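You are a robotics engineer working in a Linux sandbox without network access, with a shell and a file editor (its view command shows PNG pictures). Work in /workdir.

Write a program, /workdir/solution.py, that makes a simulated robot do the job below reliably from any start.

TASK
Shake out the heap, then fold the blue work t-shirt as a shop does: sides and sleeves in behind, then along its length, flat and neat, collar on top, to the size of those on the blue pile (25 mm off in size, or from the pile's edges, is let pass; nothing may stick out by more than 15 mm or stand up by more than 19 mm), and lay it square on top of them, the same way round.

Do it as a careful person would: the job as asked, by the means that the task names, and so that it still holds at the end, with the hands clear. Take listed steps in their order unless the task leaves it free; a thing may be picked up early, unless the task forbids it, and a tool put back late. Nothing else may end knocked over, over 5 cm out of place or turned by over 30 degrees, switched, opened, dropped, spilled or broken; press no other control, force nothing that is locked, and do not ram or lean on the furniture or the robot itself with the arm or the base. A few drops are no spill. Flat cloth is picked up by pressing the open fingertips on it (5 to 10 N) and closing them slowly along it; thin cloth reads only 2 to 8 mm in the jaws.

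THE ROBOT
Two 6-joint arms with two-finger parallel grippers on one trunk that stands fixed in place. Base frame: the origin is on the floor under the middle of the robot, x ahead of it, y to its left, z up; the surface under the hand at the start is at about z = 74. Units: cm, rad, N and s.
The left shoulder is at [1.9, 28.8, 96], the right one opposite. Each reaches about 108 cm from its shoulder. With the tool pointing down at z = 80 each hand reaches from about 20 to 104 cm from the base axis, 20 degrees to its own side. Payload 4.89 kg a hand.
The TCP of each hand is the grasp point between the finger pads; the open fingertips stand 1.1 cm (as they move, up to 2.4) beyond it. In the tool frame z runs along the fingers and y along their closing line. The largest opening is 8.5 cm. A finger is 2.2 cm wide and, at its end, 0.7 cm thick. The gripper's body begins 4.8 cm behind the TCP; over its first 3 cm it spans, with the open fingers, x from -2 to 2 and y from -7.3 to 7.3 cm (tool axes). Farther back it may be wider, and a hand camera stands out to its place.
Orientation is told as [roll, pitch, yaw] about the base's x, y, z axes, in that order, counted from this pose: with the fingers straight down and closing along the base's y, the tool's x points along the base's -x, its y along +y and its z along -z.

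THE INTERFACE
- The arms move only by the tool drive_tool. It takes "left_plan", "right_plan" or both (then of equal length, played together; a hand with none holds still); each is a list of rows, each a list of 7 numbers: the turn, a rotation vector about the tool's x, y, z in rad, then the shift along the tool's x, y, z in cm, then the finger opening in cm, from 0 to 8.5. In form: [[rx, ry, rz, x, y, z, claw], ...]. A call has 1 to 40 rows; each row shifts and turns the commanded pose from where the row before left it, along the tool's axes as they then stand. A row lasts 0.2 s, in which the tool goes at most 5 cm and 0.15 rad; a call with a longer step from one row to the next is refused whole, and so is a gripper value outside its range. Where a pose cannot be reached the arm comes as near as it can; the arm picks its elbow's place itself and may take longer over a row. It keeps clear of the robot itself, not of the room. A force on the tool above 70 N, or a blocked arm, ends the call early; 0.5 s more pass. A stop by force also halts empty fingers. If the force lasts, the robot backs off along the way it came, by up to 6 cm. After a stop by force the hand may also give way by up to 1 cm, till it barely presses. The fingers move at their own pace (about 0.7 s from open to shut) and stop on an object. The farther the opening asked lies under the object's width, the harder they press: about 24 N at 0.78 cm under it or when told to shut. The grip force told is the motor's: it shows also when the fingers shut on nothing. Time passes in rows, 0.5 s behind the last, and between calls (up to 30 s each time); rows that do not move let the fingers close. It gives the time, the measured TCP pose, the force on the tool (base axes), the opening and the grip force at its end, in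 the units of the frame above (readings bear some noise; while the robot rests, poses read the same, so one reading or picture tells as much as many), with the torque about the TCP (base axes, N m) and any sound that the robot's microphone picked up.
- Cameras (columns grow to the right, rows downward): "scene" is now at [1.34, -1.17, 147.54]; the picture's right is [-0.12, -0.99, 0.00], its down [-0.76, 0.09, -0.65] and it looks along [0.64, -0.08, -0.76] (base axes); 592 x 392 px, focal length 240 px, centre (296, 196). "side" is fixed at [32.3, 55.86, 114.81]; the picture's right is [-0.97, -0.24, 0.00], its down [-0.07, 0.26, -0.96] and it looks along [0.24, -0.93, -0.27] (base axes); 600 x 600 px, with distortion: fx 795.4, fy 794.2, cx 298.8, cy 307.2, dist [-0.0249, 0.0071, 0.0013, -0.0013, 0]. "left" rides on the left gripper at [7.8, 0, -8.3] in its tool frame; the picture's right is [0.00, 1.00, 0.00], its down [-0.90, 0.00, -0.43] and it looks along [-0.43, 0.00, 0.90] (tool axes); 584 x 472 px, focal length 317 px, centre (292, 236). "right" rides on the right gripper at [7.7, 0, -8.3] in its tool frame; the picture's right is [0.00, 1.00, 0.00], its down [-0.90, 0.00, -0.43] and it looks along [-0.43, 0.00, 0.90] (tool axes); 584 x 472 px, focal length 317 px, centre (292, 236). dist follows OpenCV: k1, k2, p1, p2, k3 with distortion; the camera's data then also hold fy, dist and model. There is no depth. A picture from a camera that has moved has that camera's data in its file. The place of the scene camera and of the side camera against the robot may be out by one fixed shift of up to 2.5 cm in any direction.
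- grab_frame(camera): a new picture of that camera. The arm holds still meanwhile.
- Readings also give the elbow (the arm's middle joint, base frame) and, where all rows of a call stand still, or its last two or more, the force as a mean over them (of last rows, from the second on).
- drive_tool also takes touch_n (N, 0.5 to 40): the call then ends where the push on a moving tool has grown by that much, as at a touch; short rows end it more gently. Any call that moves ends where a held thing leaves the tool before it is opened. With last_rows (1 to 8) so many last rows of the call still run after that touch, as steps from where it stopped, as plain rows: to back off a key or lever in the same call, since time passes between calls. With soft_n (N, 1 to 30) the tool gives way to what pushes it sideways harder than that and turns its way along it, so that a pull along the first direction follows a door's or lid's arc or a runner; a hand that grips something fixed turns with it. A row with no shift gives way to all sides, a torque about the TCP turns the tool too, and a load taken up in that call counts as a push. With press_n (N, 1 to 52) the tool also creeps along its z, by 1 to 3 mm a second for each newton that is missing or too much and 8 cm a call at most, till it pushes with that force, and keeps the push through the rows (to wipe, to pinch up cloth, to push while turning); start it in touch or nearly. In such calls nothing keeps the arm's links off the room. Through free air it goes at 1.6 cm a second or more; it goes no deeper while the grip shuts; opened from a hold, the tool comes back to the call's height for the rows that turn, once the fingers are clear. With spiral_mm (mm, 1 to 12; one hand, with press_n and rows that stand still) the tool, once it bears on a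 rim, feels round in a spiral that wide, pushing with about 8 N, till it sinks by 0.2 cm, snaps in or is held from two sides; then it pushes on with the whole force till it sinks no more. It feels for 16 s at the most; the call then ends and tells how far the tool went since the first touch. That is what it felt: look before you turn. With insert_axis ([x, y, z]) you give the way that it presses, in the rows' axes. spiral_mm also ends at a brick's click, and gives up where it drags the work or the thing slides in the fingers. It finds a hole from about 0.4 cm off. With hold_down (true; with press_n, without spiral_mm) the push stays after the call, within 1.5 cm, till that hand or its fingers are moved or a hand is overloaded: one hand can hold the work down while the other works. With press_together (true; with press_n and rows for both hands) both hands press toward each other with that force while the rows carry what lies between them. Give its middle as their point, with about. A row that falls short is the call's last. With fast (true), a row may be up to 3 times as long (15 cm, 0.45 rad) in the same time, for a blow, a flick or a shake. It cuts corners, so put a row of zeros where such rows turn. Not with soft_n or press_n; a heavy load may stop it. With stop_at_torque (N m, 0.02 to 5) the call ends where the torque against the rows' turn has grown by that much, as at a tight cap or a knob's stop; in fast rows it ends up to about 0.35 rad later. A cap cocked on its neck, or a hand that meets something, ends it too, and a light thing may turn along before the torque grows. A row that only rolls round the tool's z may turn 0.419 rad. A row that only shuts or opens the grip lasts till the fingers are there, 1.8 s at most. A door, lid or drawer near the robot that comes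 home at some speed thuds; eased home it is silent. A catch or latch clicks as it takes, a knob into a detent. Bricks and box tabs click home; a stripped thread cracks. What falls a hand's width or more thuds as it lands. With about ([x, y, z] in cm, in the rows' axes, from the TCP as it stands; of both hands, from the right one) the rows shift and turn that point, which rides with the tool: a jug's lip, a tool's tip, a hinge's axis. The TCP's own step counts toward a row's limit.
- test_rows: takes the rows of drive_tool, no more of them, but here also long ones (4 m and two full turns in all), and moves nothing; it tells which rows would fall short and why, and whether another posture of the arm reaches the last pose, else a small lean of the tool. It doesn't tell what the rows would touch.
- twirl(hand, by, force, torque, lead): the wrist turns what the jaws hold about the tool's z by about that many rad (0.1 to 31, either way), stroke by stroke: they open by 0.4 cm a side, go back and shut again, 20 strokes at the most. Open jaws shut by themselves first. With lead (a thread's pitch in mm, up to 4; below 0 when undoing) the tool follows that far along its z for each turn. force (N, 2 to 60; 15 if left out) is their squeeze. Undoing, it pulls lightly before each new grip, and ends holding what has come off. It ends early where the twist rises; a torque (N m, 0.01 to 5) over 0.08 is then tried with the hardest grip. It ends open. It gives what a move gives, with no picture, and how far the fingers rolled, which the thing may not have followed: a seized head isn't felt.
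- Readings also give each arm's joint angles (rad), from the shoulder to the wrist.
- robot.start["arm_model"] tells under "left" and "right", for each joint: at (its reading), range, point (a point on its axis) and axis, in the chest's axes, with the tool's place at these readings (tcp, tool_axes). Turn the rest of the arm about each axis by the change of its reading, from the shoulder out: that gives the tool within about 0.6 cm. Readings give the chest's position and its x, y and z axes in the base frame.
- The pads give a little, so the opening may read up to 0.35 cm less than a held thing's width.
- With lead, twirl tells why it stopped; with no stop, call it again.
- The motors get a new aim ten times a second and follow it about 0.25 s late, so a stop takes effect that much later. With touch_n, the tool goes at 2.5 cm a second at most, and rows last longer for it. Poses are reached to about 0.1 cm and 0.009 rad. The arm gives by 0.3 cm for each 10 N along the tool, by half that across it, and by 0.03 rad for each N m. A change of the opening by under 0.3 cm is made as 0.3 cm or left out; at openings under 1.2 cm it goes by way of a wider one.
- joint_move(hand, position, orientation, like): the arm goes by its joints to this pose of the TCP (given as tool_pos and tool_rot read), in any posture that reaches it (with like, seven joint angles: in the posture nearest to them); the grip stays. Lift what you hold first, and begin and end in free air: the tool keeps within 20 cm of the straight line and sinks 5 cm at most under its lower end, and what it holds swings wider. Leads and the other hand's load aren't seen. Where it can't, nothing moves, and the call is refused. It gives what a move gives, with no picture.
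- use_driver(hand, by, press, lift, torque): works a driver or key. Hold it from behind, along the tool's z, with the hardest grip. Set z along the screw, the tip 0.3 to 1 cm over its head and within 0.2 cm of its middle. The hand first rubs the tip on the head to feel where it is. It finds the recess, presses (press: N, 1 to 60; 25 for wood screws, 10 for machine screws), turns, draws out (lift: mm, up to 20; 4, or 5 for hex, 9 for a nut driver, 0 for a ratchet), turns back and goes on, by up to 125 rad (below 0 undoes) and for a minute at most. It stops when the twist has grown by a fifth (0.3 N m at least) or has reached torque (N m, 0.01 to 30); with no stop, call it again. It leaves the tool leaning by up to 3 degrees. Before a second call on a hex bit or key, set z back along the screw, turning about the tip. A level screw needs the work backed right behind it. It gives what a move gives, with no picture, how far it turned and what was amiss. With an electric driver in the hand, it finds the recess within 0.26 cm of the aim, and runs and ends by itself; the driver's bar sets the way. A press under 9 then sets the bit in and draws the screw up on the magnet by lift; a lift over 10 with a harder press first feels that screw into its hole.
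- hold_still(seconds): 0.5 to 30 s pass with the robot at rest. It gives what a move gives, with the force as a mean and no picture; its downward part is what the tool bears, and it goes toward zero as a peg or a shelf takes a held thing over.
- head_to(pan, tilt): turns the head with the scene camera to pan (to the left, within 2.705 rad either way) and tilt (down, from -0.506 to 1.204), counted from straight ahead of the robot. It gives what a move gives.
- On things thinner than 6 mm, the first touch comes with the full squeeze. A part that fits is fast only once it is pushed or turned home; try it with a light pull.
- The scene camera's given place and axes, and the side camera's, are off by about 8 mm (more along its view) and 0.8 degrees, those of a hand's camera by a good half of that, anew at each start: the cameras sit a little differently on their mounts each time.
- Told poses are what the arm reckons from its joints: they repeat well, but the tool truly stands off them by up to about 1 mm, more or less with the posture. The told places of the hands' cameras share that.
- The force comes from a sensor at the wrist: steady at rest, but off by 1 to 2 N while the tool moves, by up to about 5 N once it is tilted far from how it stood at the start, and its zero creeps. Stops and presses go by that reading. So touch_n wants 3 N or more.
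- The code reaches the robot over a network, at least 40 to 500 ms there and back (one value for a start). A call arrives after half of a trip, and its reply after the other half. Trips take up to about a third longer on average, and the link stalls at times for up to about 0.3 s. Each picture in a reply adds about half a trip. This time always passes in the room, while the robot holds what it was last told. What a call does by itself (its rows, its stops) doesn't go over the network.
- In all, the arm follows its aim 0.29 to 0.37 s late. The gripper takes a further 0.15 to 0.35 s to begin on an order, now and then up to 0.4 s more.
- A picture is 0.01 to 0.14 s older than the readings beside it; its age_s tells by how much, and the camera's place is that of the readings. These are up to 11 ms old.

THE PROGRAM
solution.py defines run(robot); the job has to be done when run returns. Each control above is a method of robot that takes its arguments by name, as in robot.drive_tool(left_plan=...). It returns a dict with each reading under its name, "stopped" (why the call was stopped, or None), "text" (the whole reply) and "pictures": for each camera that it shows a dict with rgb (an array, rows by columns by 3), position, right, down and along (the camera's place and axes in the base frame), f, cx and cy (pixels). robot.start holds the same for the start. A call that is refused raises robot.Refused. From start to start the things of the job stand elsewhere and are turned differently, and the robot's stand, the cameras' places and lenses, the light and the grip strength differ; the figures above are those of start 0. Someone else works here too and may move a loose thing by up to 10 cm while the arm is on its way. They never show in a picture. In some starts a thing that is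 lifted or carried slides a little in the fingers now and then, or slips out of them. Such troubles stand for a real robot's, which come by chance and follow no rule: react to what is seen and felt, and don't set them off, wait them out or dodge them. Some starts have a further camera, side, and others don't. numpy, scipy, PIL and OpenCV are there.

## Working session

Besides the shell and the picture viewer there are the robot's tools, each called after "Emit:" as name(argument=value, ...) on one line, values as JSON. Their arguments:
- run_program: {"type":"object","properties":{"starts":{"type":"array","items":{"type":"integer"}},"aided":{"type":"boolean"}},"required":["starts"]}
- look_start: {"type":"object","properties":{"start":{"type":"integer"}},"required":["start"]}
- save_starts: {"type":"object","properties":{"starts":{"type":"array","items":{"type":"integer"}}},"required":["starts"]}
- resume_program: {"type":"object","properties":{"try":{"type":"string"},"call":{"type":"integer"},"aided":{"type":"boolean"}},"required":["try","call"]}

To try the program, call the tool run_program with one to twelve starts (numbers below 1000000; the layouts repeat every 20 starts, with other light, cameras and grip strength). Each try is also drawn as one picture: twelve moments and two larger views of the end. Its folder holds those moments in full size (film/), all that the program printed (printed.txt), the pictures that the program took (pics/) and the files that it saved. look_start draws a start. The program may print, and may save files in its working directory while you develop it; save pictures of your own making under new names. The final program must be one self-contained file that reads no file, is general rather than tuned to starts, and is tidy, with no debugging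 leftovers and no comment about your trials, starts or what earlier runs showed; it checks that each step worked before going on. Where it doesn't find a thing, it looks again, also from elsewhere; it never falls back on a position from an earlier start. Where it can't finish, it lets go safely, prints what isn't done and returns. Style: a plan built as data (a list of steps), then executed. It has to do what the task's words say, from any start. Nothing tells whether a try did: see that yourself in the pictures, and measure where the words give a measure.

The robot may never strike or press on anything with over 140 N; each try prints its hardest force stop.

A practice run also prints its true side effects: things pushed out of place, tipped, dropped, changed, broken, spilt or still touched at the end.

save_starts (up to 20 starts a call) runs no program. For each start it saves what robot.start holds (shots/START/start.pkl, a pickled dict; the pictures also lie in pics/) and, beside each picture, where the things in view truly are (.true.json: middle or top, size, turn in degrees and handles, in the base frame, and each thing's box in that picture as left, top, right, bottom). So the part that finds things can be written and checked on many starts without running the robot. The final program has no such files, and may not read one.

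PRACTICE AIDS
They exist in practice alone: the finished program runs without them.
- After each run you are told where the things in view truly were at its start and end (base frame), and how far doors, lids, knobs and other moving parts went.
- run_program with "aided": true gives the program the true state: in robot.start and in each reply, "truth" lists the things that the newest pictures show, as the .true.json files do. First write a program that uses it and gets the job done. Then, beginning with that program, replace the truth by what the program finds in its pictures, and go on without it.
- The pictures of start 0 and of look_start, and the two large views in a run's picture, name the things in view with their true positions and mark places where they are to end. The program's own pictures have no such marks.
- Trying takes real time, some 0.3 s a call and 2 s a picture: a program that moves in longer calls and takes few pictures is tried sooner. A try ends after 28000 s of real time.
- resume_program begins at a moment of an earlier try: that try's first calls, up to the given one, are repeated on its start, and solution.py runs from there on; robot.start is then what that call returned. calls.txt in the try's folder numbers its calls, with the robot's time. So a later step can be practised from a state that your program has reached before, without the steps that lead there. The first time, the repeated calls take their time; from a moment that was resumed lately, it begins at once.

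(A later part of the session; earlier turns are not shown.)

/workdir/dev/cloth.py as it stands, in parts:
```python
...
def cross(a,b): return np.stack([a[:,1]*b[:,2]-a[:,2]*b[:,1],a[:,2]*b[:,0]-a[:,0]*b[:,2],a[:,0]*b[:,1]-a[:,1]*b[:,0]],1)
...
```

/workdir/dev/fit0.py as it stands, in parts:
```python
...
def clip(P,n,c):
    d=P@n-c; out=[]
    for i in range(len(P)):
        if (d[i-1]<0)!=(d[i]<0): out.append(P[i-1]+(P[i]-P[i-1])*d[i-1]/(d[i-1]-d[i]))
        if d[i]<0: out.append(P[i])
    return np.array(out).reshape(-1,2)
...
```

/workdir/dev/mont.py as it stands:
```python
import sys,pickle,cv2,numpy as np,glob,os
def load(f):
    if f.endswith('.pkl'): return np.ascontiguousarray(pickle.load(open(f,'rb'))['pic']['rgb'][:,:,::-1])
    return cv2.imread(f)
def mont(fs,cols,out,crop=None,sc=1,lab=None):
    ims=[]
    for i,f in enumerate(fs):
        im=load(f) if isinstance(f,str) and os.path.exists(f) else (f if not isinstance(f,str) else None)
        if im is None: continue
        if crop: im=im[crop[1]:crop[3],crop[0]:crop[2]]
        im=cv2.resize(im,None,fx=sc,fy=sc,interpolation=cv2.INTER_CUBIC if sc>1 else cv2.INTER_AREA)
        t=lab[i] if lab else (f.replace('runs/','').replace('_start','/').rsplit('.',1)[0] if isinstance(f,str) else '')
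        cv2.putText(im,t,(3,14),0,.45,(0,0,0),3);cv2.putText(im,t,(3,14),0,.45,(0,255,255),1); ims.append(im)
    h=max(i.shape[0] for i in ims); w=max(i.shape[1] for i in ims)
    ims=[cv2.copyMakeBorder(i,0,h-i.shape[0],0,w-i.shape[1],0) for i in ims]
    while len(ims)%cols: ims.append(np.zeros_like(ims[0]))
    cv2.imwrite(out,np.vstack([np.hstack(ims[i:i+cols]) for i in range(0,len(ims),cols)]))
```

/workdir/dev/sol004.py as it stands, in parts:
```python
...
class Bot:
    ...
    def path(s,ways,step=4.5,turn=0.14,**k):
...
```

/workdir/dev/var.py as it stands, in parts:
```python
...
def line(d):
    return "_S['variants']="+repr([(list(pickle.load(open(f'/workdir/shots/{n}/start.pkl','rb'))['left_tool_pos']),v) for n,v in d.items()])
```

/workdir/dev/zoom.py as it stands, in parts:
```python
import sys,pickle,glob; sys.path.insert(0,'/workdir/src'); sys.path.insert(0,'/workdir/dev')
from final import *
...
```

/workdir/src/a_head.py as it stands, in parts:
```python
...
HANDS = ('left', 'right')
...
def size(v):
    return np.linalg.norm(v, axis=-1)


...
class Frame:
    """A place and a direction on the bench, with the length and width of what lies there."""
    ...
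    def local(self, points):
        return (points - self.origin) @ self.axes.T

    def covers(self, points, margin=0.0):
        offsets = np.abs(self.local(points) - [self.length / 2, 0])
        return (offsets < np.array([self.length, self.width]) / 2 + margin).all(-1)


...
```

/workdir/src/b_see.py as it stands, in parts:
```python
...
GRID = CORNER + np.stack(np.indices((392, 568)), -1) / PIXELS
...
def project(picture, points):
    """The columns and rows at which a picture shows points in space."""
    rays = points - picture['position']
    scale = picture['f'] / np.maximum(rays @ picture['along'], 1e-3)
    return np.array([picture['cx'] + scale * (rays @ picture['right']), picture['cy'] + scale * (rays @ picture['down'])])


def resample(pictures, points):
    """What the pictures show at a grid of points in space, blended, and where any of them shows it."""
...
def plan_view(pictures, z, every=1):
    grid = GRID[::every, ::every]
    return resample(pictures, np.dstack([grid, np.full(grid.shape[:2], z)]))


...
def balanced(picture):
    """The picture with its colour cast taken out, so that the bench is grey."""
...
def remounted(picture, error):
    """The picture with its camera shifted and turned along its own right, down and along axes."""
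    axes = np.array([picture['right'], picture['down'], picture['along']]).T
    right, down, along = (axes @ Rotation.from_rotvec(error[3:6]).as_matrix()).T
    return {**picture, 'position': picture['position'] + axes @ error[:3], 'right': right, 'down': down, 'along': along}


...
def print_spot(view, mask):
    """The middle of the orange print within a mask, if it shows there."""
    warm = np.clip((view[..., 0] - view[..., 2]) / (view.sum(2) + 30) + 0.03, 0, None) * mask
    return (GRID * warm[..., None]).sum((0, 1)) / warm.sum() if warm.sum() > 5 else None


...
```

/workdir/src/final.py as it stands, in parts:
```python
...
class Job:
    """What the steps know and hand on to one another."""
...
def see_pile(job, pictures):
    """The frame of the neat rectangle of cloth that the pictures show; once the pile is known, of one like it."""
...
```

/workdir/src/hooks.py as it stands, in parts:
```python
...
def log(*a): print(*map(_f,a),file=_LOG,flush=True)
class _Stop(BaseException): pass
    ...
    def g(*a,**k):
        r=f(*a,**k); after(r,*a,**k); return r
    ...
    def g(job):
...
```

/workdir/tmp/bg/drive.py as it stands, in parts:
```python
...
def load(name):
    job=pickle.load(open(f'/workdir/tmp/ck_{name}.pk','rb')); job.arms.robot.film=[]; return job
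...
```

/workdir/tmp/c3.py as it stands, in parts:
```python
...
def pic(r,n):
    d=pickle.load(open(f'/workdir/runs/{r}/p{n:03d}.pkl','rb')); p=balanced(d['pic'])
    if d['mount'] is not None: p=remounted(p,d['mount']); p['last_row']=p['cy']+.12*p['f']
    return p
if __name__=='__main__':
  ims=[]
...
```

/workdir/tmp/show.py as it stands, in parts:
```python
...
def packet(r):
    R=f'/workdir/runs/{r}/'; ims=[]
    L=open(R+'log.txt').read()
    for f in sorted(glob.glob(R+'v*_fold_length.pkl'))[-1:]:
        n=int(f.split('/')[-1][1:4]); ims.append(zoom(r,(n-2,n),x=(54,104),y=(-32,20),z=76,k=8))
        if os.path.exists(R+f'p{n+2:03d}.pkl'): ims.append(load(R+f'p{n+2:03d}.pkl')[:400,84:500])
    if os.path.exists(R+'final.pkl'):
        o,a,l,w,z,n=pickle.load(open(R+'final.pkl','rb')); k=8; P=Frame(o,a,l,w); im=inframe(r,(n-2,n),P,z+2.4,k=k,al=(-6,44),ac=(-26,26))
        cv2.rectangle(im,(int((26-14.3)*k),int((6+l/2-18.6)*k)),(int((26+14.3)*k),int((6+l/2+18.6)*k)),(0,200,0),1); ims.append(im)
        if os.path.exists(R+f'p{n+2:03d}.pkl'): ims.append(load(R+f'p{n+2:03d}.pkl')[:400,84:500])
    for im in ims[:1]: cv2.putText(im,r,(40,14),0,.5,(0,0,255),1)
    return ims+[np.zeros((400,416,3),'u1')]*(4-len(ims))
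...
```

View /workdir/tmp/a.png

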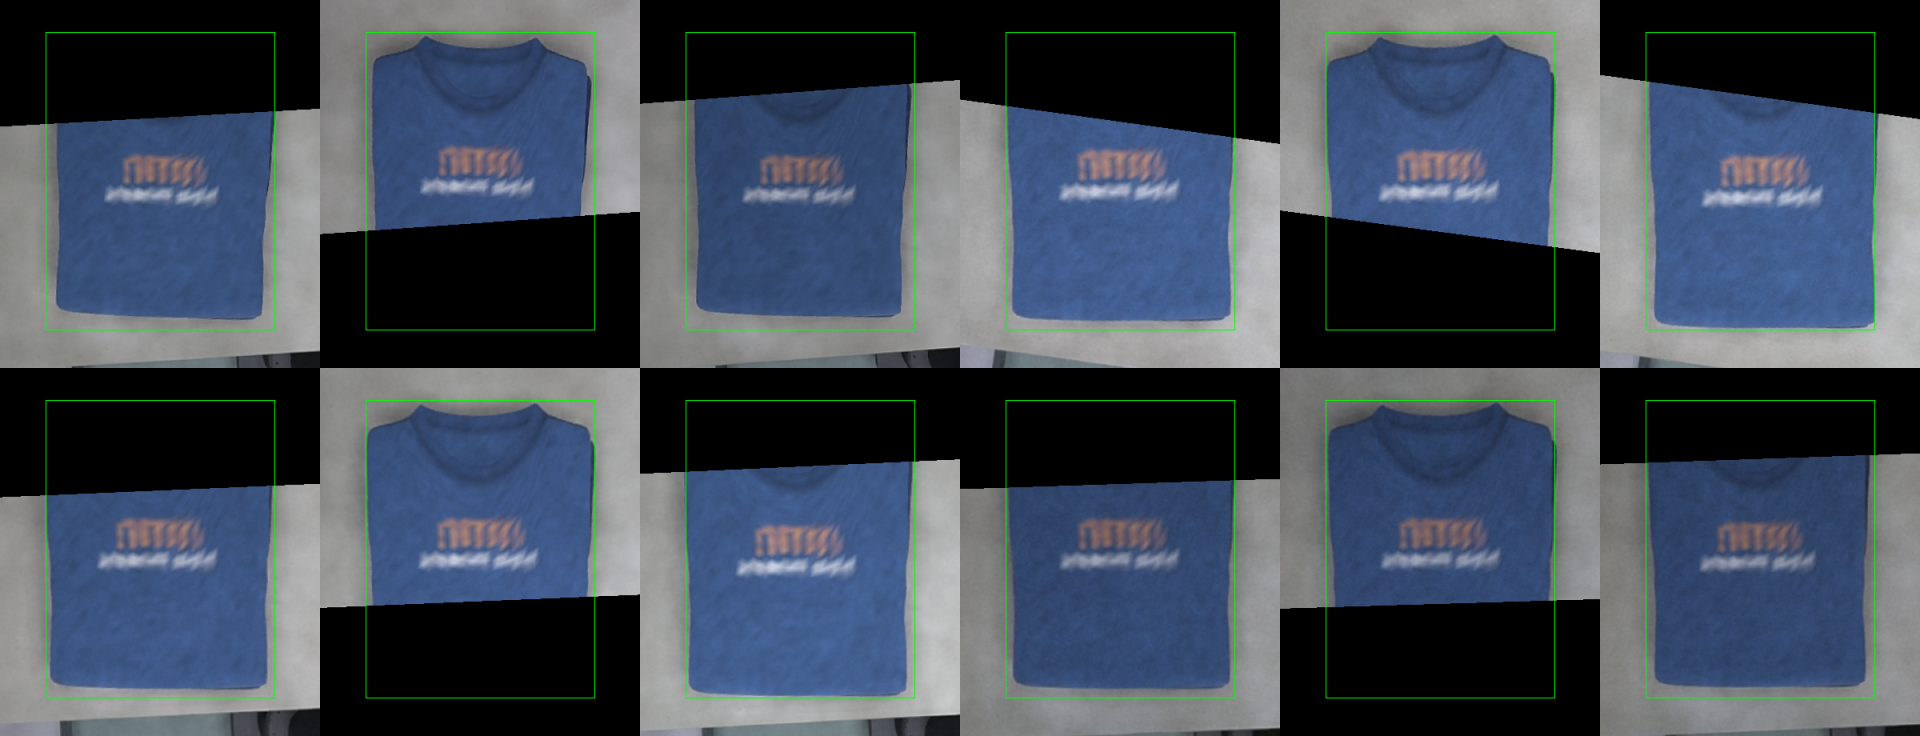

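```bash
cd /workdir && cat > tmp/c5.py <<'E'
import sys; sys.path.insert(0,'/workdir/tmp')
from c3 import *
import json
for k in (6,13): print(json.load(open(glob.glob(f'/workdir/shots/{k}/**/*left.json',recursive=True)[0])))
def raw(r,n):
    p=balanced(pickle.load(open(f'/workdir/runs/{r}/p{n:03d}.pkl','rb'))['pic']); p['last_row']=p['cy']+.2*p['f']; return p
def rem(p,g): return {**remounted(p,g),'f':p['f']*(1+g[6])}
for k in (6,12,13,14,15,16,17,18,19,0,2,9):
    r=f'021_start{k}'; L=open(f'/workdir/runs/{r}/log.txt').read(); job=Job(None); job.pile_z=float(re.findall(r'  pile F.*\) (\S+)',L)[1])
    P=see_pile(job,[pic(r,26),pic(r,28)]); ps=[];sp=[]
    T=pickle.load(open(f'/workdir/runs/{r}/p026.pkl','rb'))['truth']; T=[t for t in T if t['name'].startswith('folded')][0]
    for n in range(10,26,2):
        p=raw(r,n); v,ok=plan_view([p],job.pile_z); s=print_spot(v,ok&P.covers(GRID,-4))
        if s is not None and ok[size(GRID-s)<8].all(): ps.append(p); sp.append(np.r_[s,job.pile_z])
    for sf in (1e-5,.03):
        def mis(g): return np.r_[np.ravel([project(rem(p,g),np.r_[g[7:],job.pile_z])-project(p,s) for p,s in zip(ps,sp)])/.5,g[:7]/[.5,.5,.8,.008,.008,.008,sf]]
        f=optimize.least_squares(mis,np.r_[np.zeros(7),sp[0][:2]],x_scale=[1,1,1,.01,.01,.01,sf,1,1]); g=f.x
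        q=[rem(raw(r,n),g) for n in (26,28)]
        for p in q: p['last_row']=p['cy']+.12*p['f']
        Q=see_pile(job,q)
        print(k,len(ps),sf,round(f.cost,1),np.round(g[:7]*[10,10,10,1e3,1e3,1e3,100],1),'pile',np.round([Q.length,Q.width],1),'off',np.round(Q.local(np.array(T['centre'][:2]))-[Q.length/2,0],2),round(np.degrees(Q.angle)-270-T['yaw'],1))
E
python tmp/c5.py
```

```text
{'position': [53.96, 15.98, 112.23], 'right': [0.0044, 1.0, -0.0041], 'down': [0.9023, -0.0022, 0.431], 'along': [0.4309, -0.0056, -0.9023], 'f': 317.2, 'cx': 292.0, 'cy': 236.0, 'age_s': 0.026}
{'position': [47.13, 12.19, 115.76], 'right': [-0.0007, 1.0, 0.0], 'down': [0.9035, 0.0006, 0.4285], 'along': [0.4285, 0.0002, -0.9035], 'f': 317.2, 'cx': 292.0, 'cy': 236.0, 'age_s': 0.12}
6 5 1e-05 52.7 [ -5.4  -0.3 -18.8  -6.2   5.6   8.2  -0. ] pile [35.7 27. ] off [ 0.39 -0.3 ] 0.0
6 5 0.03 52.0 [ -4.7  -0.4 -11.6  -6.8   4.    8.4  -1.7] pile [35.7 27.1] off [ 0.36 -0.24] 0.0
12 7 1e-05 4.8 [ -4.8   3.3 -13.9  -3.7   2.6   6.5  -0. ] pile [35.9 27.4] off [-0.04 -0.11] 0.5
12 7 0.03 3.9 [-3.9  1.2 -7.3 -8.5  0.6  6.7 -1.7] pile [35.9 27.4] off [-0.04 -0.12] 0.5
13 5 1e-05 4.6 [ 3.2  5.6  3.8 -1.8  4.7 -1.4 -0. ] pile [35.9 27.5] off [-0.03 -0.22] 0.5
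13 5 0.03 4.6 [ 3.3  5.6  4.1 -1.9  4.6 -1.4 -0.1] pile [35.9 27.5] off [-0.03 -0.25] 0.0
14 6 1e-05 5.7 [ -0.2  -0.5  -6.4  -3.  -10.9   0.4  -0. ] pile [35.8 27.5] off [ 0.38 -0.17] -0.5
14 6 0.03 5.7 [ -0.   -0.9  -5.1  -3.9 -11.2   0.4  -0.3] pile [35.8 27.6] off [ 0.4  -0.09] -1.0
15 5 1e-05 3.0 [ 5.1  3.7  4.3 -0.3  8.6 -7.1  0. ] pile [35.8 27.5] off [ 0.14 -0.24] -0.5
15 5 0.03 3.0 [ 5.1  3.7  4.  -0.3  8.7 -7.1  0.1] pile [35.9 27.5] off [ 0.13 -0.3 ] 0.0
16 5 1e-05 2.8 [ 6.   2.4 -0.2 -1.   7.6  9.  -0. ] pile [35.9 27.6] off [0.05 0.06] 0.5
16 5 0.03 2.7 [ 6.2  2.3  1.2 -1.1  7.2  9.  -0.3] pile [35.8 27.5] off [0.04 0.12] 0.5
17 5 1e-05 2.3 [ 0.7  3.9 -5.3 -1.9 -0.3  6.7 -0. ] pile [36.  27.5] off [-0.01 -0.1 ] -0.5
17 5 0.03 2.1 [ 1.2  3.8 -0.7 -2.2 -1.5  6.8 -1.1] pile [36.  27.7] off [-0.05 -0.1 ] 0.0
18 6 1e-05 2.4 [ 0.3  3.4 -2.8 -1.1  4.8  2.9 -0. ] pile [35.9 27.6] off [-0.12 -0.39] 0.0
18 6 0.03 2.1 [ 0.9  3.3  2.4 -1.4  3.3  3.  -1.3] pile [36.  27.7] off [-0.14 -0.29] 0.0
19 6 1e-05 3.1 [ 0.5 -3.3 -3.7 -5.3  7.7 -4.1  0. ] pile [35.9 27.5] off [ 0.02 -0.18] -0.5
19 6 0.03 3.1 [ 0.4 -3.3 -4.  -5.1  7.8 -4.1  0.1] pile [35.9 27.5] off [ 0.03 -0.07] -1.0
0 5 1e-05 1.3 [-1.1  5.6  1.8 -5.8 -3.1  1.8  0. ] pile [36.  27.5] off [-0.04 -0.14] 0.5
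0 5 0.03 1.2 [-1.2  5.6  0.7 -5.7 -2.9  1.7  0.2] pile [35.9 27.5] off [-0.03 -0.15] 0.5
2 5 1e-05 2.6 [ 2.6  5.9 -1.6 -2.8  4.   3.9 -0. ] pile [35.8 27.6] off [0.25 0.06] -0.5
2 5 0.03 2.5 [ 2.9  5.9  1.3 -3.   3.3  4.  -0.7] pile [35.8 27.5] off [ 0.21 -0.16] 0.5
9 5 1e-05 4.7 [ 2.5  3.8  4.6  0.9 -4.7  0.4  0. ] pile [36.  27.6] off [ 0.33 -0.06] 0.0
9 5 0.03 4.7 [ 2.3  3.8  3.2  1.  -4.3  0.4  0.3] pile [36.  27.5] off [0.34 0.01] 0.0
```

```bash
cd /workdir && cat > tmp/c6.py <<'E'
import sys; sys.path.insert(0,'/workdir/tmp')
from c3 import *
def raw(r,n):
    p=balanced(pickle.load(open(f'/workdir/runs/{r}/p{n:03d}.pkl','rb'))['pic']); p['last_row']=p['cy']+.2*p['f']; return p
for k in (6,12):
    r=f'021_start{k}'; job=Job(None); job.pile_z=77.83
    P=see_pile(job,[pic(r,26),pic(r,28)]); ps=[];sp=[]
    for n in range(10,30,2):
        p=raw(r,n); v,ok=plan_view([p],job.pile_z); s=print_spot(v,ok&P.covers(GRID,-4))
        print(n,p['position'],p['along'],s,None if s is None else (ok[size(GRID-s)<8].all(),project(p,np.r_[s,77.83])),p['age_s'])
        if s is not None and ok[size(GRID-s)<6].all(): ps.append(p); sp.append(np.r_[s,job.pile_z])
    for name,sg in (('none',[0,0,0,0,0]),('fx',[.05,0,0,0,0]),('fxfy',[.05,.05,0,0,0]),('k1',[0,0,.1,0,0]),('c',[0,0,0,20,20]),('all',[.05,.05,.1,20,20])):
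        sg=np.array(sg)+1e-7
        def pr(p,g):
            q=remounted(p,g); u=(project(q,np.r_[g[11:],77.83])-[p['cx'],p['cy']])/p['f']; u=u*(1+g[8]*(u@u))*(1+g[6:8]); return u*p['f']+[p['cx'],p['cy']]+g[9:11]
        def mis(g): return np.r_[np.ravel([pr(p,g)-project(p,s) for p,s in zip(ps,sp)])/.5,g[:11]/np.r_[.5,.5,.8,.008,.008,.008,sg]]
        f=optimize.least_squares(mis,np.r_[np.zeros(11),sp[0][:2]],x_scale=np.r_[1,1,1,.01,.01,.01,sg,1,1]); g=f.x
        print(k,name,round(f.cost,1),np.round(g[:11]*[10,10,10,1e3,1e3,1e3,100,100,100,1,1],1),f.fun[:-11]*.5)
E
python tmp/c6.py; sed -n 1,30p runs/021_start6/texts.txt | cut -c1-900
```

```text
10 [ 59.97  42.66 122.57] [ 0.48  0.   -0.88] [60.98 43.39] (False, array([296.86,  70.97])) 0.023
12 [ 59.42  42.77 122.45] [ 0.1  -0.   -0.99] [59.97 43.28] (True, array([297.01, 207.9 ])) 0.034
14 [ 59.6   12.62 122.38] [ 0.15  0.   -0.99] [60.15 41.51] (True, array([499.23, 192.44])) 0.052
16 [ 59.87  36.74 100.47] [ 0.39 -0.   -0.92] [60.7  42.76] (False, array([382.72, 115.84])) 0.03
18 [ 59.16  36.49 100.37] [ 0.01 -0.1  -0.99] [61.09 42.82] (False, array([324.48, 112.6 ])) 0.037
20 [ 47.08  23.03 120.4 ] [-0.01  0.24 -0.97] [60.4  43.01] (True, array([392.38, 180.22])) 0.044
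22 [ 64.84  36.62 120.37] [-0.18 -0.1  -0.98] [60.22 42.42] (True, array([238.92, 177.61])) 0.052
24 [ 59.29  38.19 120.37] [ 0.09 -0.29 -0.95] [60.3  42.42] (True, array([307.68, 104.81])) 0.036
26 [ 59.31  42.77 124.52] [ 0.02 -0.   -1.  ] [59.76 43.23] (True, array([296.59, 231.86])) 0.05
28 [ 59.94  42.75 124.8 ] [ 0.48  0.   -0.88] [60.97 43.38] (False, array([295.19,  72.37])) 0.028
6 none 149.5 [-10.2   7.  -21.    5.5  13.7   6.    0.   -0.   -0.   -0.    0. ] [-1.37  0.32 -0.25  1.24  0.33 -0.11  2.62 -0.96 -3.44  1.5  -2.8  -0.21  2.68 -3.39  3.69 -0.4   0.03  1.53 -1.47  0.39]
6 fx 147.2 [-10.7   8.1 -23.2   6.4  15.5   5.    0.9   0.   -0.    0.    0. ] [-1.4   0.62 -0.45  0.85  0.77 -0.18  2.73 -1.   -3.35  1.61 -2.66 -0.21  2.34 -3.54  3.62 -0.15 -0.21  1.07 -1.53  0.69]
6 fxfy 144.2 [-12.8  11.1 -32.3  13.7  19.6   5.5   3.3   2.6  -0.    0.    0. ] [-1.22  0.47 -0.34  0.87  0.88 -0.22  2.4  -0.99 -3.09  1.73 -2.76 -0.18  2.11 -3.4   3.49 -0.31 -0.14  1.31 -1.41  0.48]
6 k1 148.1 [ -9.4   5.9 -18.4   3.6  11.5   6.5   0.   -0.   -2.2  -0.    0. ] [-1.43  0.31 -0.15  1.22 -0.14  0.02  2.76 -1.06 -3.64  1.54 -2.3  -0.24  2.63 -3.34  3.74 -0.49  0.18  1.62 -1.5   0.38]
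6 c 149.0 [-10.4   7.6 -22.5  -1.1  10.2   6.    0.   -0.   -0.   -1.3   2.5] [-1.34  0.3  -0.26  1.33  0.34 -0.1   2.58 -0.98 -3.38  1.43 -2.91 -0.2   2.73 -3.31  3.69 -0.43  0.01  1.58 -1.45  0.38]
6 all 130.6 [-14.2  13.6 -41.1  -2.2   6.8   6.9   7.3   5.9  -7.8  -4.9   7.5] [-1.25  0.61 -0.11  0.5  -0.01  0.24  2.55 -1.42 -3.19  1.95 -1.36 -0.24  1.41 -2.98  3.34 -0.57  0.09  1.39 -1.48  0.53]
10 [ 58.35  43.43 123.66] [ 0.48 -0.   -0.88] [59.82 43.79] (True, array([295.25,  76.36])) 0.027
12 [ 58.21  43.38 123.58] [ 0.11  0.   -0.99] [59.33 43.91] (True, array([294.41, 209.77])) 0.049
14 [ 58.24  13.33 123.63] [ 0.14  0.   -0.99] [59.09 42.9 ] (True, array([498.21, 196.25])) 0.024
16 [ 58.42  37.4  101.54] [ 0.39 -0.   -0.92] [59.7 43.5] (False, array([379.54, 120.75])) 0.025
18 [ 58.11  37.2  101.58] [ 0.01 -0.1  -1.  ] [59.9  43.53] (True, array([322.28, 119.79])) 0.027
20 [ 46.16  23.46 121.59] [-0.02  0.24 -0.97] [59.46 43.88] (True, array([390.29, 180.98])) 0.042
22 [ 63.99  37.26 121.55] [-0.18 -0.1  -0.98] [60.14 43.2 ] (True, array([242.39, 172.52])) 0.023
24 [ 58.21  39.28 121.56] [ 0.08 -0.29 -0.95] [59.82 43.63] (True, array([313.54, 106.56])) 0.023
26 [ 58.2   43.47 125.75] [ 0.02 -0.   -1.  ] [59.17 43.96] (True, array([295.27, 235.79])) 0.023
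28 [ 58.26  43.33 125.89] [ 0.47 -0.   -0.88] [59.85 43.79] (True, array([295.41,  78.26])) 0.049
12 none 5.7 [ -4.2   3.7 -14.4  -3.1   1.1   6.7  -0.    0.    0.    0.   -0. ] [-0.03  0.18 -0.08 -0.36 -0.04  0.32  0.24  0.05 -0.27 -0.11  0.6  -0.48 -0.15  0.15  0.08  0.54 -0.27 -0.12 -0.12 -0.15]
12 fx 4.9 [ -3.9   3.1 -13.1  -3.6   0.1   7.3  -0.5  -0.    0.   -0.   -0. ] [-0.01  0.    0.04 -0.15 -0.28  0.36  0.18  0.06 -0.32 -0.16  0.52 -0.48  0.04  0.23  0.11  0.4  -0.14  0.15 -0.09 -0.32]
12 fxfy 4.8 [ -3.4   2.5 -10.8  -5.3  -0.9   7.2  -1.1  -0.6   0.   -0.   -0. ] [-0.05  0.03  0.01 -0.15 -0.3   0.37  0.26  0.06 -0.38 -0.19  0.54 -0.49  0.09  0.21  0.14  0.43 -0.15  0.09 -0.12 -0.27]
12 k1 5.6 [ -4.4   4.  -15.   -2.7   1.7   6.6  -0.    0.    0.5   0.    0. ] [-0.01  0.18 -0.1  -0.36  0.07  0.29  0.21  0.07 -0.23 -0.12  0.48 -0.48 -0.13  0.14  0.07  0.56 -0.3  -0.14 -0.11 -0.14]
12 c 5.6 [ -4.1   3.6 -14.1  -2.1   2.5   6.8  -0.    0.    0.    0.5  -0.4] [-0.03  0.16 -0.05 -0.36 -0.07  0.32  0.24  0.05 -0.3  -0.1   0.64 -0.48 -0.15  0.14  0.09  0.54 -0.24 -0.1  -0.12 -0.17]
12 all 3.5 [-3.2  1.5 -7.9  1.   0.8  6.6 -2.3 -1.4  2.1  0.6 -2.7] [-0.06  0.   -0.05 -0.09 -0.03  0.29  0.26  0.17 -0.35 -0.22  0.11 -0.5   0.33  0.09  0.13  0.48 -0.22  0.06 -0.12 -0.28]
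#1 head_to t: 1.2
left_tool_pos: [61.13, 15.99, 105.24]
left_tool_rot: [-0.004, 0.0, -0.005]
left_wrist_force: [0.0, 0.1, 0.2]
left_ft_torque: [0.0, 0.0, 0.0]
left_grip_width: 8.52
left_gripper_force: 0.1
left_joint angles: [0.218, 0.262, 0.0, 1.506, 1.768, 1.567, 0.213]
left_elbow: [16.59, 38.9, 137.12]
right_tool_pos: [53.28, -29.99, 104.31]
right_tool_rot: [0.0, 0.0, 0.0]
right_wrist_force: [0.1, 0.3, 0.3]
right_ft_torque: [-0.04, 0.01, 0.0]
right_grip_width: 8.52
right_gripper_force: 0.0
right_joint angles: [-0.03, -0.023, 0.0, 1.852, 1.827, 1.571, -0.03]
right_elbow: [5.0, -41.29, 138.5]
chest position: [0.01, 0.01, 95.98]
chest axes: [[1.0, 0.0, 0.0], [0.0, 1.0, 0.0], [0.0, 0.0, 1.0]]
head pan, tilt: [-0.002, 0.799]
#2 drive_tool t: 2.8
left_tool_pos: [58.45, 39.99, 116.04]
left_tool_rot: [-0.003, 0.249, -0.004]
left_wrist_force: [0.8, 0.3, -0.5]
left_ft_torque: [-0.04, 0.15, -0.01]
left_grip_width: 8.52
left_gripper_force: 0.0
left_joint angles: [-0.199, 0.195, 0.0, 1.267, 1.216, 1.616, -0.195]
left_elbow: [14.19, 42.89, 137.69]
right_tool_pos: [37.99, -37.95, 131.98]
```

```bash
cd /workdir && cat > tmp/c7.py <<'E'
import sys; sys.path.insert(0,'/workdir/tmp')
from c3 import *
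def raw(r,n):
    p=balanced(pickle.load(open(f'/workdir/runs/{r}/p{n:03d}.pkl','rb'))['pic']); p['last_row']=p['cy']+.2*p['f']; return p
ims=[]
for k in (6,13):
    r=f'021_start{k}'; job=Job(None); job.pile_z=77.83
    P=see_pile(job,[pic(r,26),pic(r,28)]); ps=[];sp=[]
    for n in range(10,30,2):
        p=raw(r,n); v,ok=plan_view([p],job.pile_z); s=print_spot(v,ok&P.covers(GRID,-4))
        if s is not None and ok[size(GRID-s)<6].all(): ps.append(p); sp.append(np.r_[s,job.pile_z])
        if n in (12,14,18,20,22,24):
            p['last_row']=471
            A,C=np.meshgrid(np.arange(-4,42,.1),np.arange(-20,20,.1),indexing='ij'); v,ok=resample([p],np.dstack([P.origin+np.dstack([A,C])@P.axes,A*0+77.2]))
            im=v[:,:,::-1].astype('u1').copy(); cv2.rectangle(im,(57,40),(343,412),(0,255,0),1); ims.append(im)
    for m in (1,10):
        def mis(g): return np.r_[np.ravel([project(remounted(p,g),g[6:])-project(p,s) for p,s in zip(ps,sp)])/.5,g[:6]/m/np.r_[.5,.5,.8,.008,.008,.008]]
        f=optimize.least_squares(mis,np.r_[np.zeros(6),sp[0]]); g=f.x
        print(k,round(f.cost,1),np.round(g*[10,10,10,1e3,1e3,1e3,1,1,1],1),f.fun[:-6]*.5)
mont(ims,6,'/workdir/tmp/a.png',sc=.8)
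E
python tmp/c7.py
```

```text
6 144.5 [-10.3   7.7 -23.4   5.8  14.3   3.1  60.4  42.8  78.3] [-1.45  0.57 -0.71  0.75  0.8   0.09  2.85 -0.72 -3.44  1.21 -2.63 -0.84  2.79 -3.    3.62  0.12 -0.49  0.95 -1.54  0.63]
6 134.6 [-10.7   8.1 -24.    6.5  15.2   3.   60.4  42.8  78.3] [-1.45  0.7  -0.75  0.66  0.61  0.06  2.98 -0.79 -3.3   1.11 -2.73 -0.91  2.84 -2.91  3.58  0.25 -0.54  0.84 -1.55  0.76]
13 7.7 [  2.7   0.4   5.  -12.    5.8   0.9  59.5  45.3  77.6] [ 0.    0.06  0.18  0.09 -0.71  0.34 -0.2   0.06  0.04 -0.35  1.02 -0.04 -0.32  0.63 -0.23  0.17  0.46 -0.23  0.07 -0.48]
13 5.9 [  2.7   0.2   5.1 -12.5   5.8   1.   59.5  45.3  77.6] [-0.02 -0.    0.18  0.09 -0.71  0.32 -0.18  0.13  0.05 -0.3   1.02 -0.06 -0.36  0.6  -0.24  0.12  0.45 -0.23  0.05 -0.54]
```

View /workdir/tmp/a.png

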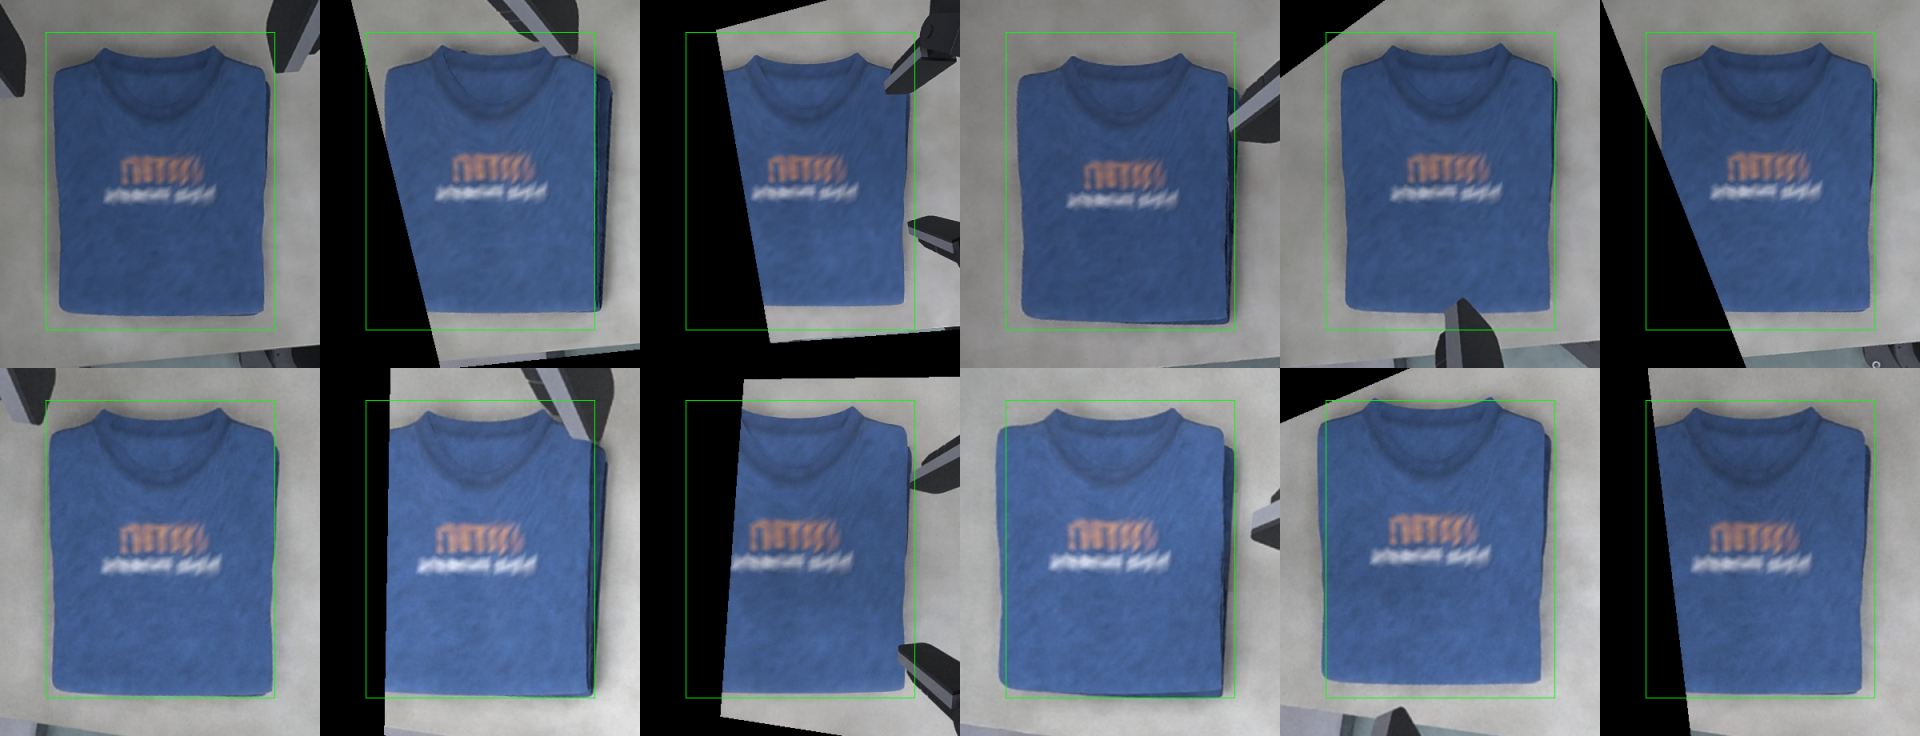

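```bash
cd /workdir && cat > tmp/c8.py <<'E'
import sys; sys.path.insert(0,'/workdir/tmp')
from c3 import *
def raw(r,n):
    p=balanced(pickle.load(open(f'/workdir/runs/{r}/p{n:03d}.pkl','rb'))['pic']); p['last_row']=p['cy']+.2*p['f']; return p
for k in (6,13,12,14):
    r=f'021_start{k}'; job=Job(None); job.pile_z=77.83
    P=see_pile(job,[pic(r,26),pic(r,28)]); ps=[];sp=[]
    for n in range(10,30,2):
        p=raw(r,n); v,ok=plan_view([p],job.pile_z); s=print_spot(v,ok&P.covers(GRID,-4)); s2=print_spot(v,ok&(size(GRID-s)<8))
        if s is not None and ok[size(GRID-s)<6].all(): ps.append(p); sp.append(np.r_[s2,job.pile_z]); 
        if k==6: print(n,s,s2)
    def w(p,g):
        R=Rotation.from_rotvec(g); return {**p,**{a:R.apply(p[a]) for a in ('right','down','along')}}
    for m in (1e-5,.01):
        def mis(g): return np.r_[np.ravel([project(w(remounted(p,g),g[6:9]),np.r_[g[9:],77.7])-project(p,s) for p,s in zip(ps,sp)])/.5,g[:9]/np.r_[.5,.5,.8,.008,.008,.008,m,m,m]]
        f=optimize.least_squares(mis,np.r_[np.zeros(9),sp[0][:2]],x_scale=[1,1,1,.01,.01,.01,m,m,m,1,1]); g=f.x
        print(k,round(f.cost,1),np.round(g*[10,10,10,1e3,1e3,1e3,1e3,1e3,1e3,1,1],1),f.fun[:-9]*.5)
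E
python tmp/c8.py
```

```text
10 [60.98 43.39] [60.98 43.39]
12 [59.97 43.28] [59.97 43.28]
14 [60.15 41.51] [60.13 41.49]
16 [60.7  42.76] [60.57 42.68]
18 [61.09 42.82] [60.04 42.47]
20 [60.4  43.01] [59.14 42.74]
22 [60.22 42.42] [60.22 42.42]
24 [60.3  42.42] [60.3  42.42]
26 [59.76 43.23] [59.76 43.23]
28 [60.97 43.38] [60.97 43.38]
6 11.8 [ -2.5   4.8 -26.7   4.8   1.8  -3.8   0.    0.   -0.   59.9  43.2] [-0.09 -0.18  0.08 -0.4  -0.12  0.24 -0.29  0.2   0.36 -0.17  0.95  0.06 -0.73  0.55 -0.4   0.11  0.3  -0.3  -0.01 -0.12]
6 8.0 [ -2.2   3.9 -26.    2.7   1.7  -7.5   1.3   2.5  -7.2  59.9  43.2] [ 0.05 -0.09 -0.26 -0.06 -0.08 -0.18  0.01  0.09 -0.02 -0.07  0.57 -0.19 -0.31  0.33  0.05  0.12 -0.14  0.07  0.12 -0.02]
13 8.0 [  2.6   0.6   4.4 -12.    5.9   0.2  -0.    0.   -0.   59.5  45.3] [-0.02  0.12  0.07 -0.04 -0.6   0.38 -0.14  0.14  0.04 -0.44  1.06 -0.19 -0.29  0.74 -0.25  0.31  0.33 -0.39  0.05 -0.43]
13 5.3 [  2.6   0.6   5.2 -11.8   7.1  -3.3  -1.4   0.4  -6.5  59.5  45.2] [ 0.19  0.18 -0.21  0.22 -0.31  0.03 -0.2  -0.01  0.09 -0.25  0.51 -0.46 -0.2   0.65  0.    0.26 -0.02 -0.09  0.28 -0.36]
12 4.5 [ -4.1   3.5 -13.7  -3.2   0.9   7.5  -0.   -0.   -0.   59.7  43.6] [-0.    0.11  0.05 -0.23 -0.17  0.27  0.17 -0.03 -0.27 -0.03  0.55 -0.31 -0.18  0.04  0.11  0.39 -0.13  0.05 -0.1  -0.22]
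12 3.5 [ -3.8   3.9 -13.2  -2.2   0.7   5.6  -0.4  -1.8  -3.3  59.8  43.6] [ 0.12  0.07 -0.07 -0.17  0.06  0.03  0.    0.08 -0.06 -0.11  0.17 -0.27 -0.15  0.14  0.14  0.41 -0.28  0.13  0.04 -0.27]
14 7.3 [-1.   0.3 -4.1  0.1 -9.5  1.5 -0.   0.  -0.  58.8 42.2] [ 0.03 -0.   -0.07 -0.48 -0.14  0.33 -0.26  0.43  0.43 -0.58  0.67  0.02 -0.4   0.87 -0.41  0.31  0.23 -0.56 -0.13 -0.31]
14 2.9 [-1.4 -0.5 -3.4 -1.9 -7.5 -1.6 -1.1  4.  -6.1 58.6 42.2] [ 0.19  0.18 -0.37 -0.12 -0.08  0.09 -0.01  0.02  0.1  -0.12  0.36 -0.47 -0.21  0.49  0.03  0.2  -0.15 -0.15  0.03 -0.11]
```

```bash
cd /workdir && cat > tmp/prof.py <<'E'
import sys,glob,os; sys.path.insert(0,'/workdir/dev')
from zoom import *
from mont import *
def prof(r):
    R=f'/workdir/runs/{r}/'; out=[]
    o,a,l,w,z,n=pickle.load(open(R+'final.pkl','rb')); P=Frame(o,a,l,w)
    d=pickle.load(open(R+f'p{n+2:03d}.pkl','rb')); p=remounted(balanced(d['pic']),d['mount']); k=20
    Z,A=np.meshgrid(np.arange(86,72,-1/k),np.arange(-3,42,1/k),indexing='ij')
    v,ok=resample([p],np.dstack([P.origin+np.dstack([A,A*0+8])@P.axes,Z])); im=(255*(v[:,:,::-1]/255).clip(0,1)**.7).astype('u1').copy()
    for h in (2,3,4): cv2.line(im,(0,int((86-z-h)*k)),(25,int((86-z-h)*k)),(0,0,255),1)
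    cv2.putText(im,r,(40,14),0,.5,(0,0,255),1); return im
if __name__=='__main__': mont([prof(r) for r in sys.argv[1:]],2,'/workdir/tmp/a.png')
E
python tmp/prof.py 021_start13 021_start15 021_start0 021_start2 020_start4; grep "pic left" runs/020_start4/log.txt | tail -2
```

```text
#10 pic left [78.3,[[88.4,0.1,75.0],[90.3,-10.1,75.3],[79.7,-13.8,75.3],[79.8,-0.7,75.2]],[97.8,-5.9,74.2],0.31]
#24 pic left [81.8,[[69.0,50.4,78.7],[72.2,41.2,79.1],[62.6,35.0,79.1],[60.3,48.8,79.1]],[77.2,48.0,78.1],0.31]
```

View /workdir/tmp/a.png

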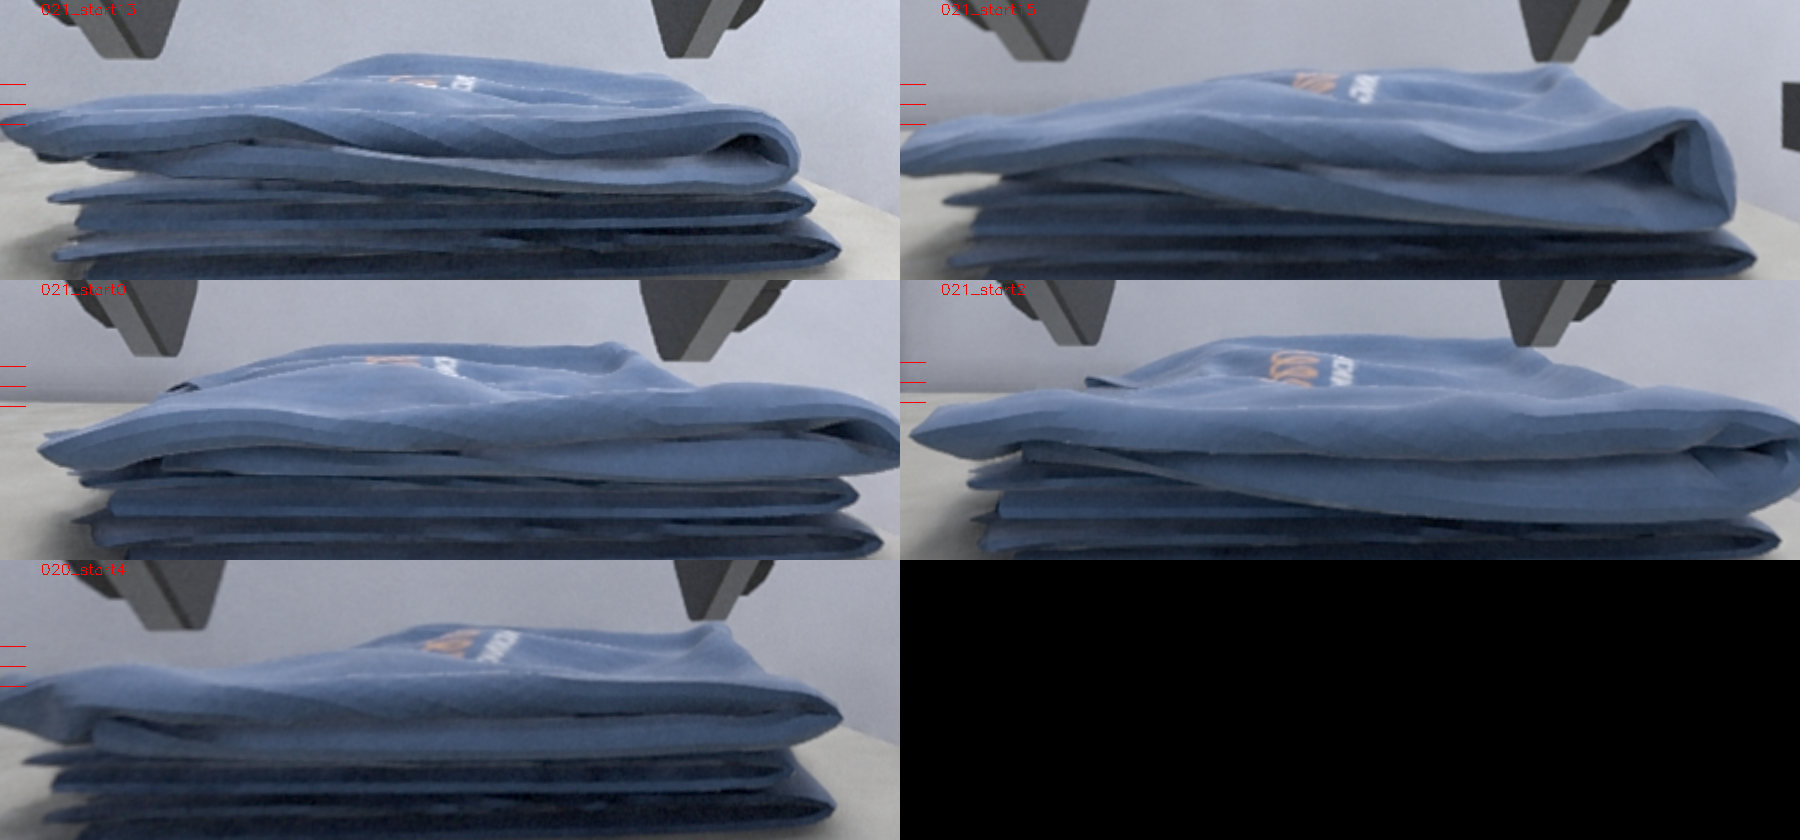

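```bash
cd /workdir && ls runs/*/s*_scene.jpg | cut -d/ -f2 | uniq -c; ls runs/021_start16/film runs/021_start16/pics | head -40; grep -nE "STEP|^#(8[6-9]|9[0-9]|10[0-9]) t" runs/021_start16/log.txt | cut -c1-200
```

```text
     16 014_start1
     17 014_start3
     17 014_start4
     16 014_start7
     18 015_start4
     16 016_start4
     14 017_start4
     14 018_start4
     17 019_start4
     11 020_start4
runs/021_start16/film:
00_0s.png
01_17s.png
02_35s.png
03_54s.png
04_69s.png
05_92s.png
06_123s.png
07_141s.png
08_162s.png
09_193s.png
10_229s.png
11_261s.png

runs/021_start16/pics:
000_left.json
000_left.png
000_right.json
000_right.png
000_scene.json
000_scene.png
000_side.json
000_side.png
003_left.json
003_left.png
005_left.json
005_left.png
012_left.json
012_left.png
014_left.json
014_left.png
016_left.json
016_left.png
019_left.json
019_left.png
021_left.json
021_left.png
023_left.json
023_left.png
025_left.json
2:STEP find_pile None
29:STEP shake_out None
68:STEP take_hem None
93:STEP turn_round None
94:STEP lay_face_down None
99:#86 t=177.0 dt=2.0 n=2 r=2 |[62.7,-8.9,120.2] w=8.48 F=[0,0,0] |[38.0,-38.0,132.1] w=4.03 F=[0,0,-1] 
102:STEP fold_left F(36.6,-15.1,10.4deg,65.7x0.0)
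103:#88 t=180.2 dt=3.2 n=6 r=3 |[38.2,46.0,132.2] w=3.99 F=[0,0,0] |[38.0,-38.0,132.0] w=4.03 F=[0,1,0] 
105:#89 t=182.8 dt=2.6 n=10 r=11 |[38.2,46.0,132.2] w=3.99 F=[0,0,1] |[47.8,14.3,76.9] w=3.53 F=[0,0,1] 
106:#90 t=189.9 dt=7.1 n=8 r=137 |[38.2,46.0,132.2] w=3.99 F=[0,0,0] |[47.8,14.4,76.8] w=0.53 F=[1,-1,8] 
107:#91 t=193.0 dt=3.1 n=8 r=37 |[73.9,26.4,96.0] w=3.99 F=[0,0,0] |[48.3,8.8,79.4] w=0.44 F=[0,2,0] 
109:#92 t=194.9 dt=1.9 n=6 r=21 |[97.9,18.9,77.2] w=3.53 F=[0,0,1] |[48.3,8.8,79.4] w=0.44 F=[-2,2,0] 
110:#93 t=202.0 dt=7.1 n=8 r=90 |[98.1,18.9,76.9] w=0.36 F=[-1,0,8] |[48.3,8.8,79.4] w=0.44 F=[-1,1,0] 
111:#94 t=205.5 dt=3.5 n=9 r=90 |[99.4,3.8,77.4] w=0.36 F=[1,0,3] |[52.2,-11.0,78.7] w=0.44 F=[-1,1,0] 
112:#95 t=210.3 dt=4.8 n=14 r=50 |[38.0,46.1,131.9] w=4.03 F=[0,1,0] |[37.9,-38.1,132.0] w=4.03 F=[0,1,0] 
113:#96 t=213.0 dt=2.7 n=6 r=3 |[58.5,-8.7,116.1] w=8.53 F=[-1,1,0] |[38.0,-37.8,132.0] w=4.03 F=[0,1,0] 
115:#98 t=215.1 dt=2.1 n=2 r=2 |[62.8,-9.2,120.0] w=8.53 F=[0,0,1] |[38.0,-38.2,132.0] w=4.03 F=[0,1,-1] 
117:STEP fold_right F(36.6,-15.1,10.4deg,65.7x0.0)
118:#100 t=216.3 dt=1.2 n=1 r=2 |[62.8,-9.2,119.9] w=8.53 F=[0,0,1] |[38.0,-38.0,132.0] w=4.03 F=[0,1,0] 
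120:#101 t=218.5 dt=2.2 n=7 r=9 |[56.0,-37.1,77.3] w=3.53 F=[0,0,1] |[38.0,-38.0,132.0] w=4.03 F=[0,0,-1] 
121:#102 t=225.5 dt=7.0 n=8 r=88 |[56.3,-37.2,77.0] w=0.53 F=[1,1,7] |[38.0,-38.0,132.0] w=4.03 F=[0,0,-1] 
122:#103 t=228.9 dt=3.4 n=9 r=44 |[55.0,-33.3,79.3] w=0.48 F=[2,0,2] |[85.2,-40.5,95.9] w=4.03 F=[1,1,-1] 
124:#104 t=231.6 dt=2.7 n=6 r=33 |[55.0,-33.2,79.4] w=0.48 F=[0,0,2] |[103.6,-22.0,77.0] w=3.53 F=[0,2,0] 
125:#105 t=234.7 dt=3.1 n=8 r=47 |[55.0,-33.2,79.4] w=0.48 F=[1,0,2] |[104.1,-21.8,76.8] w=0.36 F=[0,0,8] 
126:#106 t=237.5 dt=2.8 n=6 r=50 |[52.0,-15.6,78.6] w=0.48 F=[0,0,2] |[101.5,-13.3,77.4] w=0.36 F=[0,1,2] 
127:#107 t=242.7 dt=5.2 n=15 r=37 |[38.0,45.8,132.2] w=3.97 F=[0,0,0] |[38.1,-38.3,132.0] w=4.03 F=[0,1,0] 
128:#108 t=245.4 dt=2.7 n=6 r=3 |[58.2,-8.7,116.0] w=8.53 F=[-1,0,0] |[37.9,-37.8,132.0] w=4.03 F=[0,0,-1] 
```

```bash
cd /workdir && cat > tmp/o1.py <<'E'
import sys,re,pickle,glob; sys.path.insert(0,'/workdir/tmp')
from c3 import *
ims=[]
for k in (16,13,19):
    r=f'021_start{k}'; st=pickle.load(open(f'/workdir/shots/{k}/start.pkl','rb')); T=open(f'/workdir/runs/{r}/texts.txt').read(); L=open(f'/workdir/runs/{r}/log.txt').read()
    sc=[f for f in sorted(glob.glob(f'/workdir/runs/{r}/p*.pkl')) if pickle.load(open(f,'rb'))['pic']['rgb'].shape[1]==592][0]; cam=pickle.load(open(sc,'rb'))['pic']; print(cam['position'],cam['f'])
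    for tag in ('fold_left','fold_right'):
        n=int(glob.glob(f'/workdir/runs/{r}/v*_{tag}.pkl')[0].split('/')[-1][1:4]); d=pickle.load(open(f'/workdir/runs/{r}/v{n:03d}_{tag}.pkl','rb'))
        txt=T.split(f'#{n-5} ')[1].split('\n#')[0]; im=d['view'].copy(); P=np.dstack([GRID,GRID[...,0]*0+75])
        for h in HANDS:
            q=eval(re.search(h+r'_joint angles: (.*)',txt)[1]); M=st['arm_model'][h]; J=M['joints'] if 'joints' in M else M
            pts=[np.array(j['point'],float) for j in J]+[np.array(M['tcp'],float)]; ax=[np.array(j['axis'],float) for j in J]
            for i,j in enumerate(J):
                R=Rotation.from_rotvec(ax[i]*(q[i]-j['at']))
                for m in range(i+1,len(pts)): pts[m]=pts[i]+R.apply(pts[m]-pts[i])
                for m in range(i+1,len(ax)): ax[m]=R.apply(ax[m])
            pts=np.array(pts)+[0,0,96]; print(k,tag,h,np.round(pts[[1,3,4,5,6,-1]]).tolist())
            rays=P-cam['position']; rays/=size(rays)[...,None]
            for a,b,rad in zip(pts[:-1],pts[1:],[6,6,6,5.5,5.5,5,5]):
                for t in np.linspace(0,1,14):
                    c=a+t*(b-a)-cam['position']; rr=rad if size(a+t*(b-a)-pts[-1])>4 else 1.5
                    im[size(np.cross(rays,c))<rr]=(90,90,90)
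        ims.append(np.ascontiguousarray(im[::-1,::-1]))
mont(ims,2,'/workdir/tmp/a.png')
E
python tmp/o1.py
```

```text
[  1.93  -0.01 148.23] 274.7Traceback (most recent call last):
  File "/workdir/tmp/o1.py", line 12, in <module>
    pts=[np.array(j['point'],float) for j in J]+[np.array(M['tcp'],float)]; ax=[np.array(j['axis'],float) for j in J]
                  ~^^^^^^^^^
TypeError: string indices must be integers, not 'str'
```

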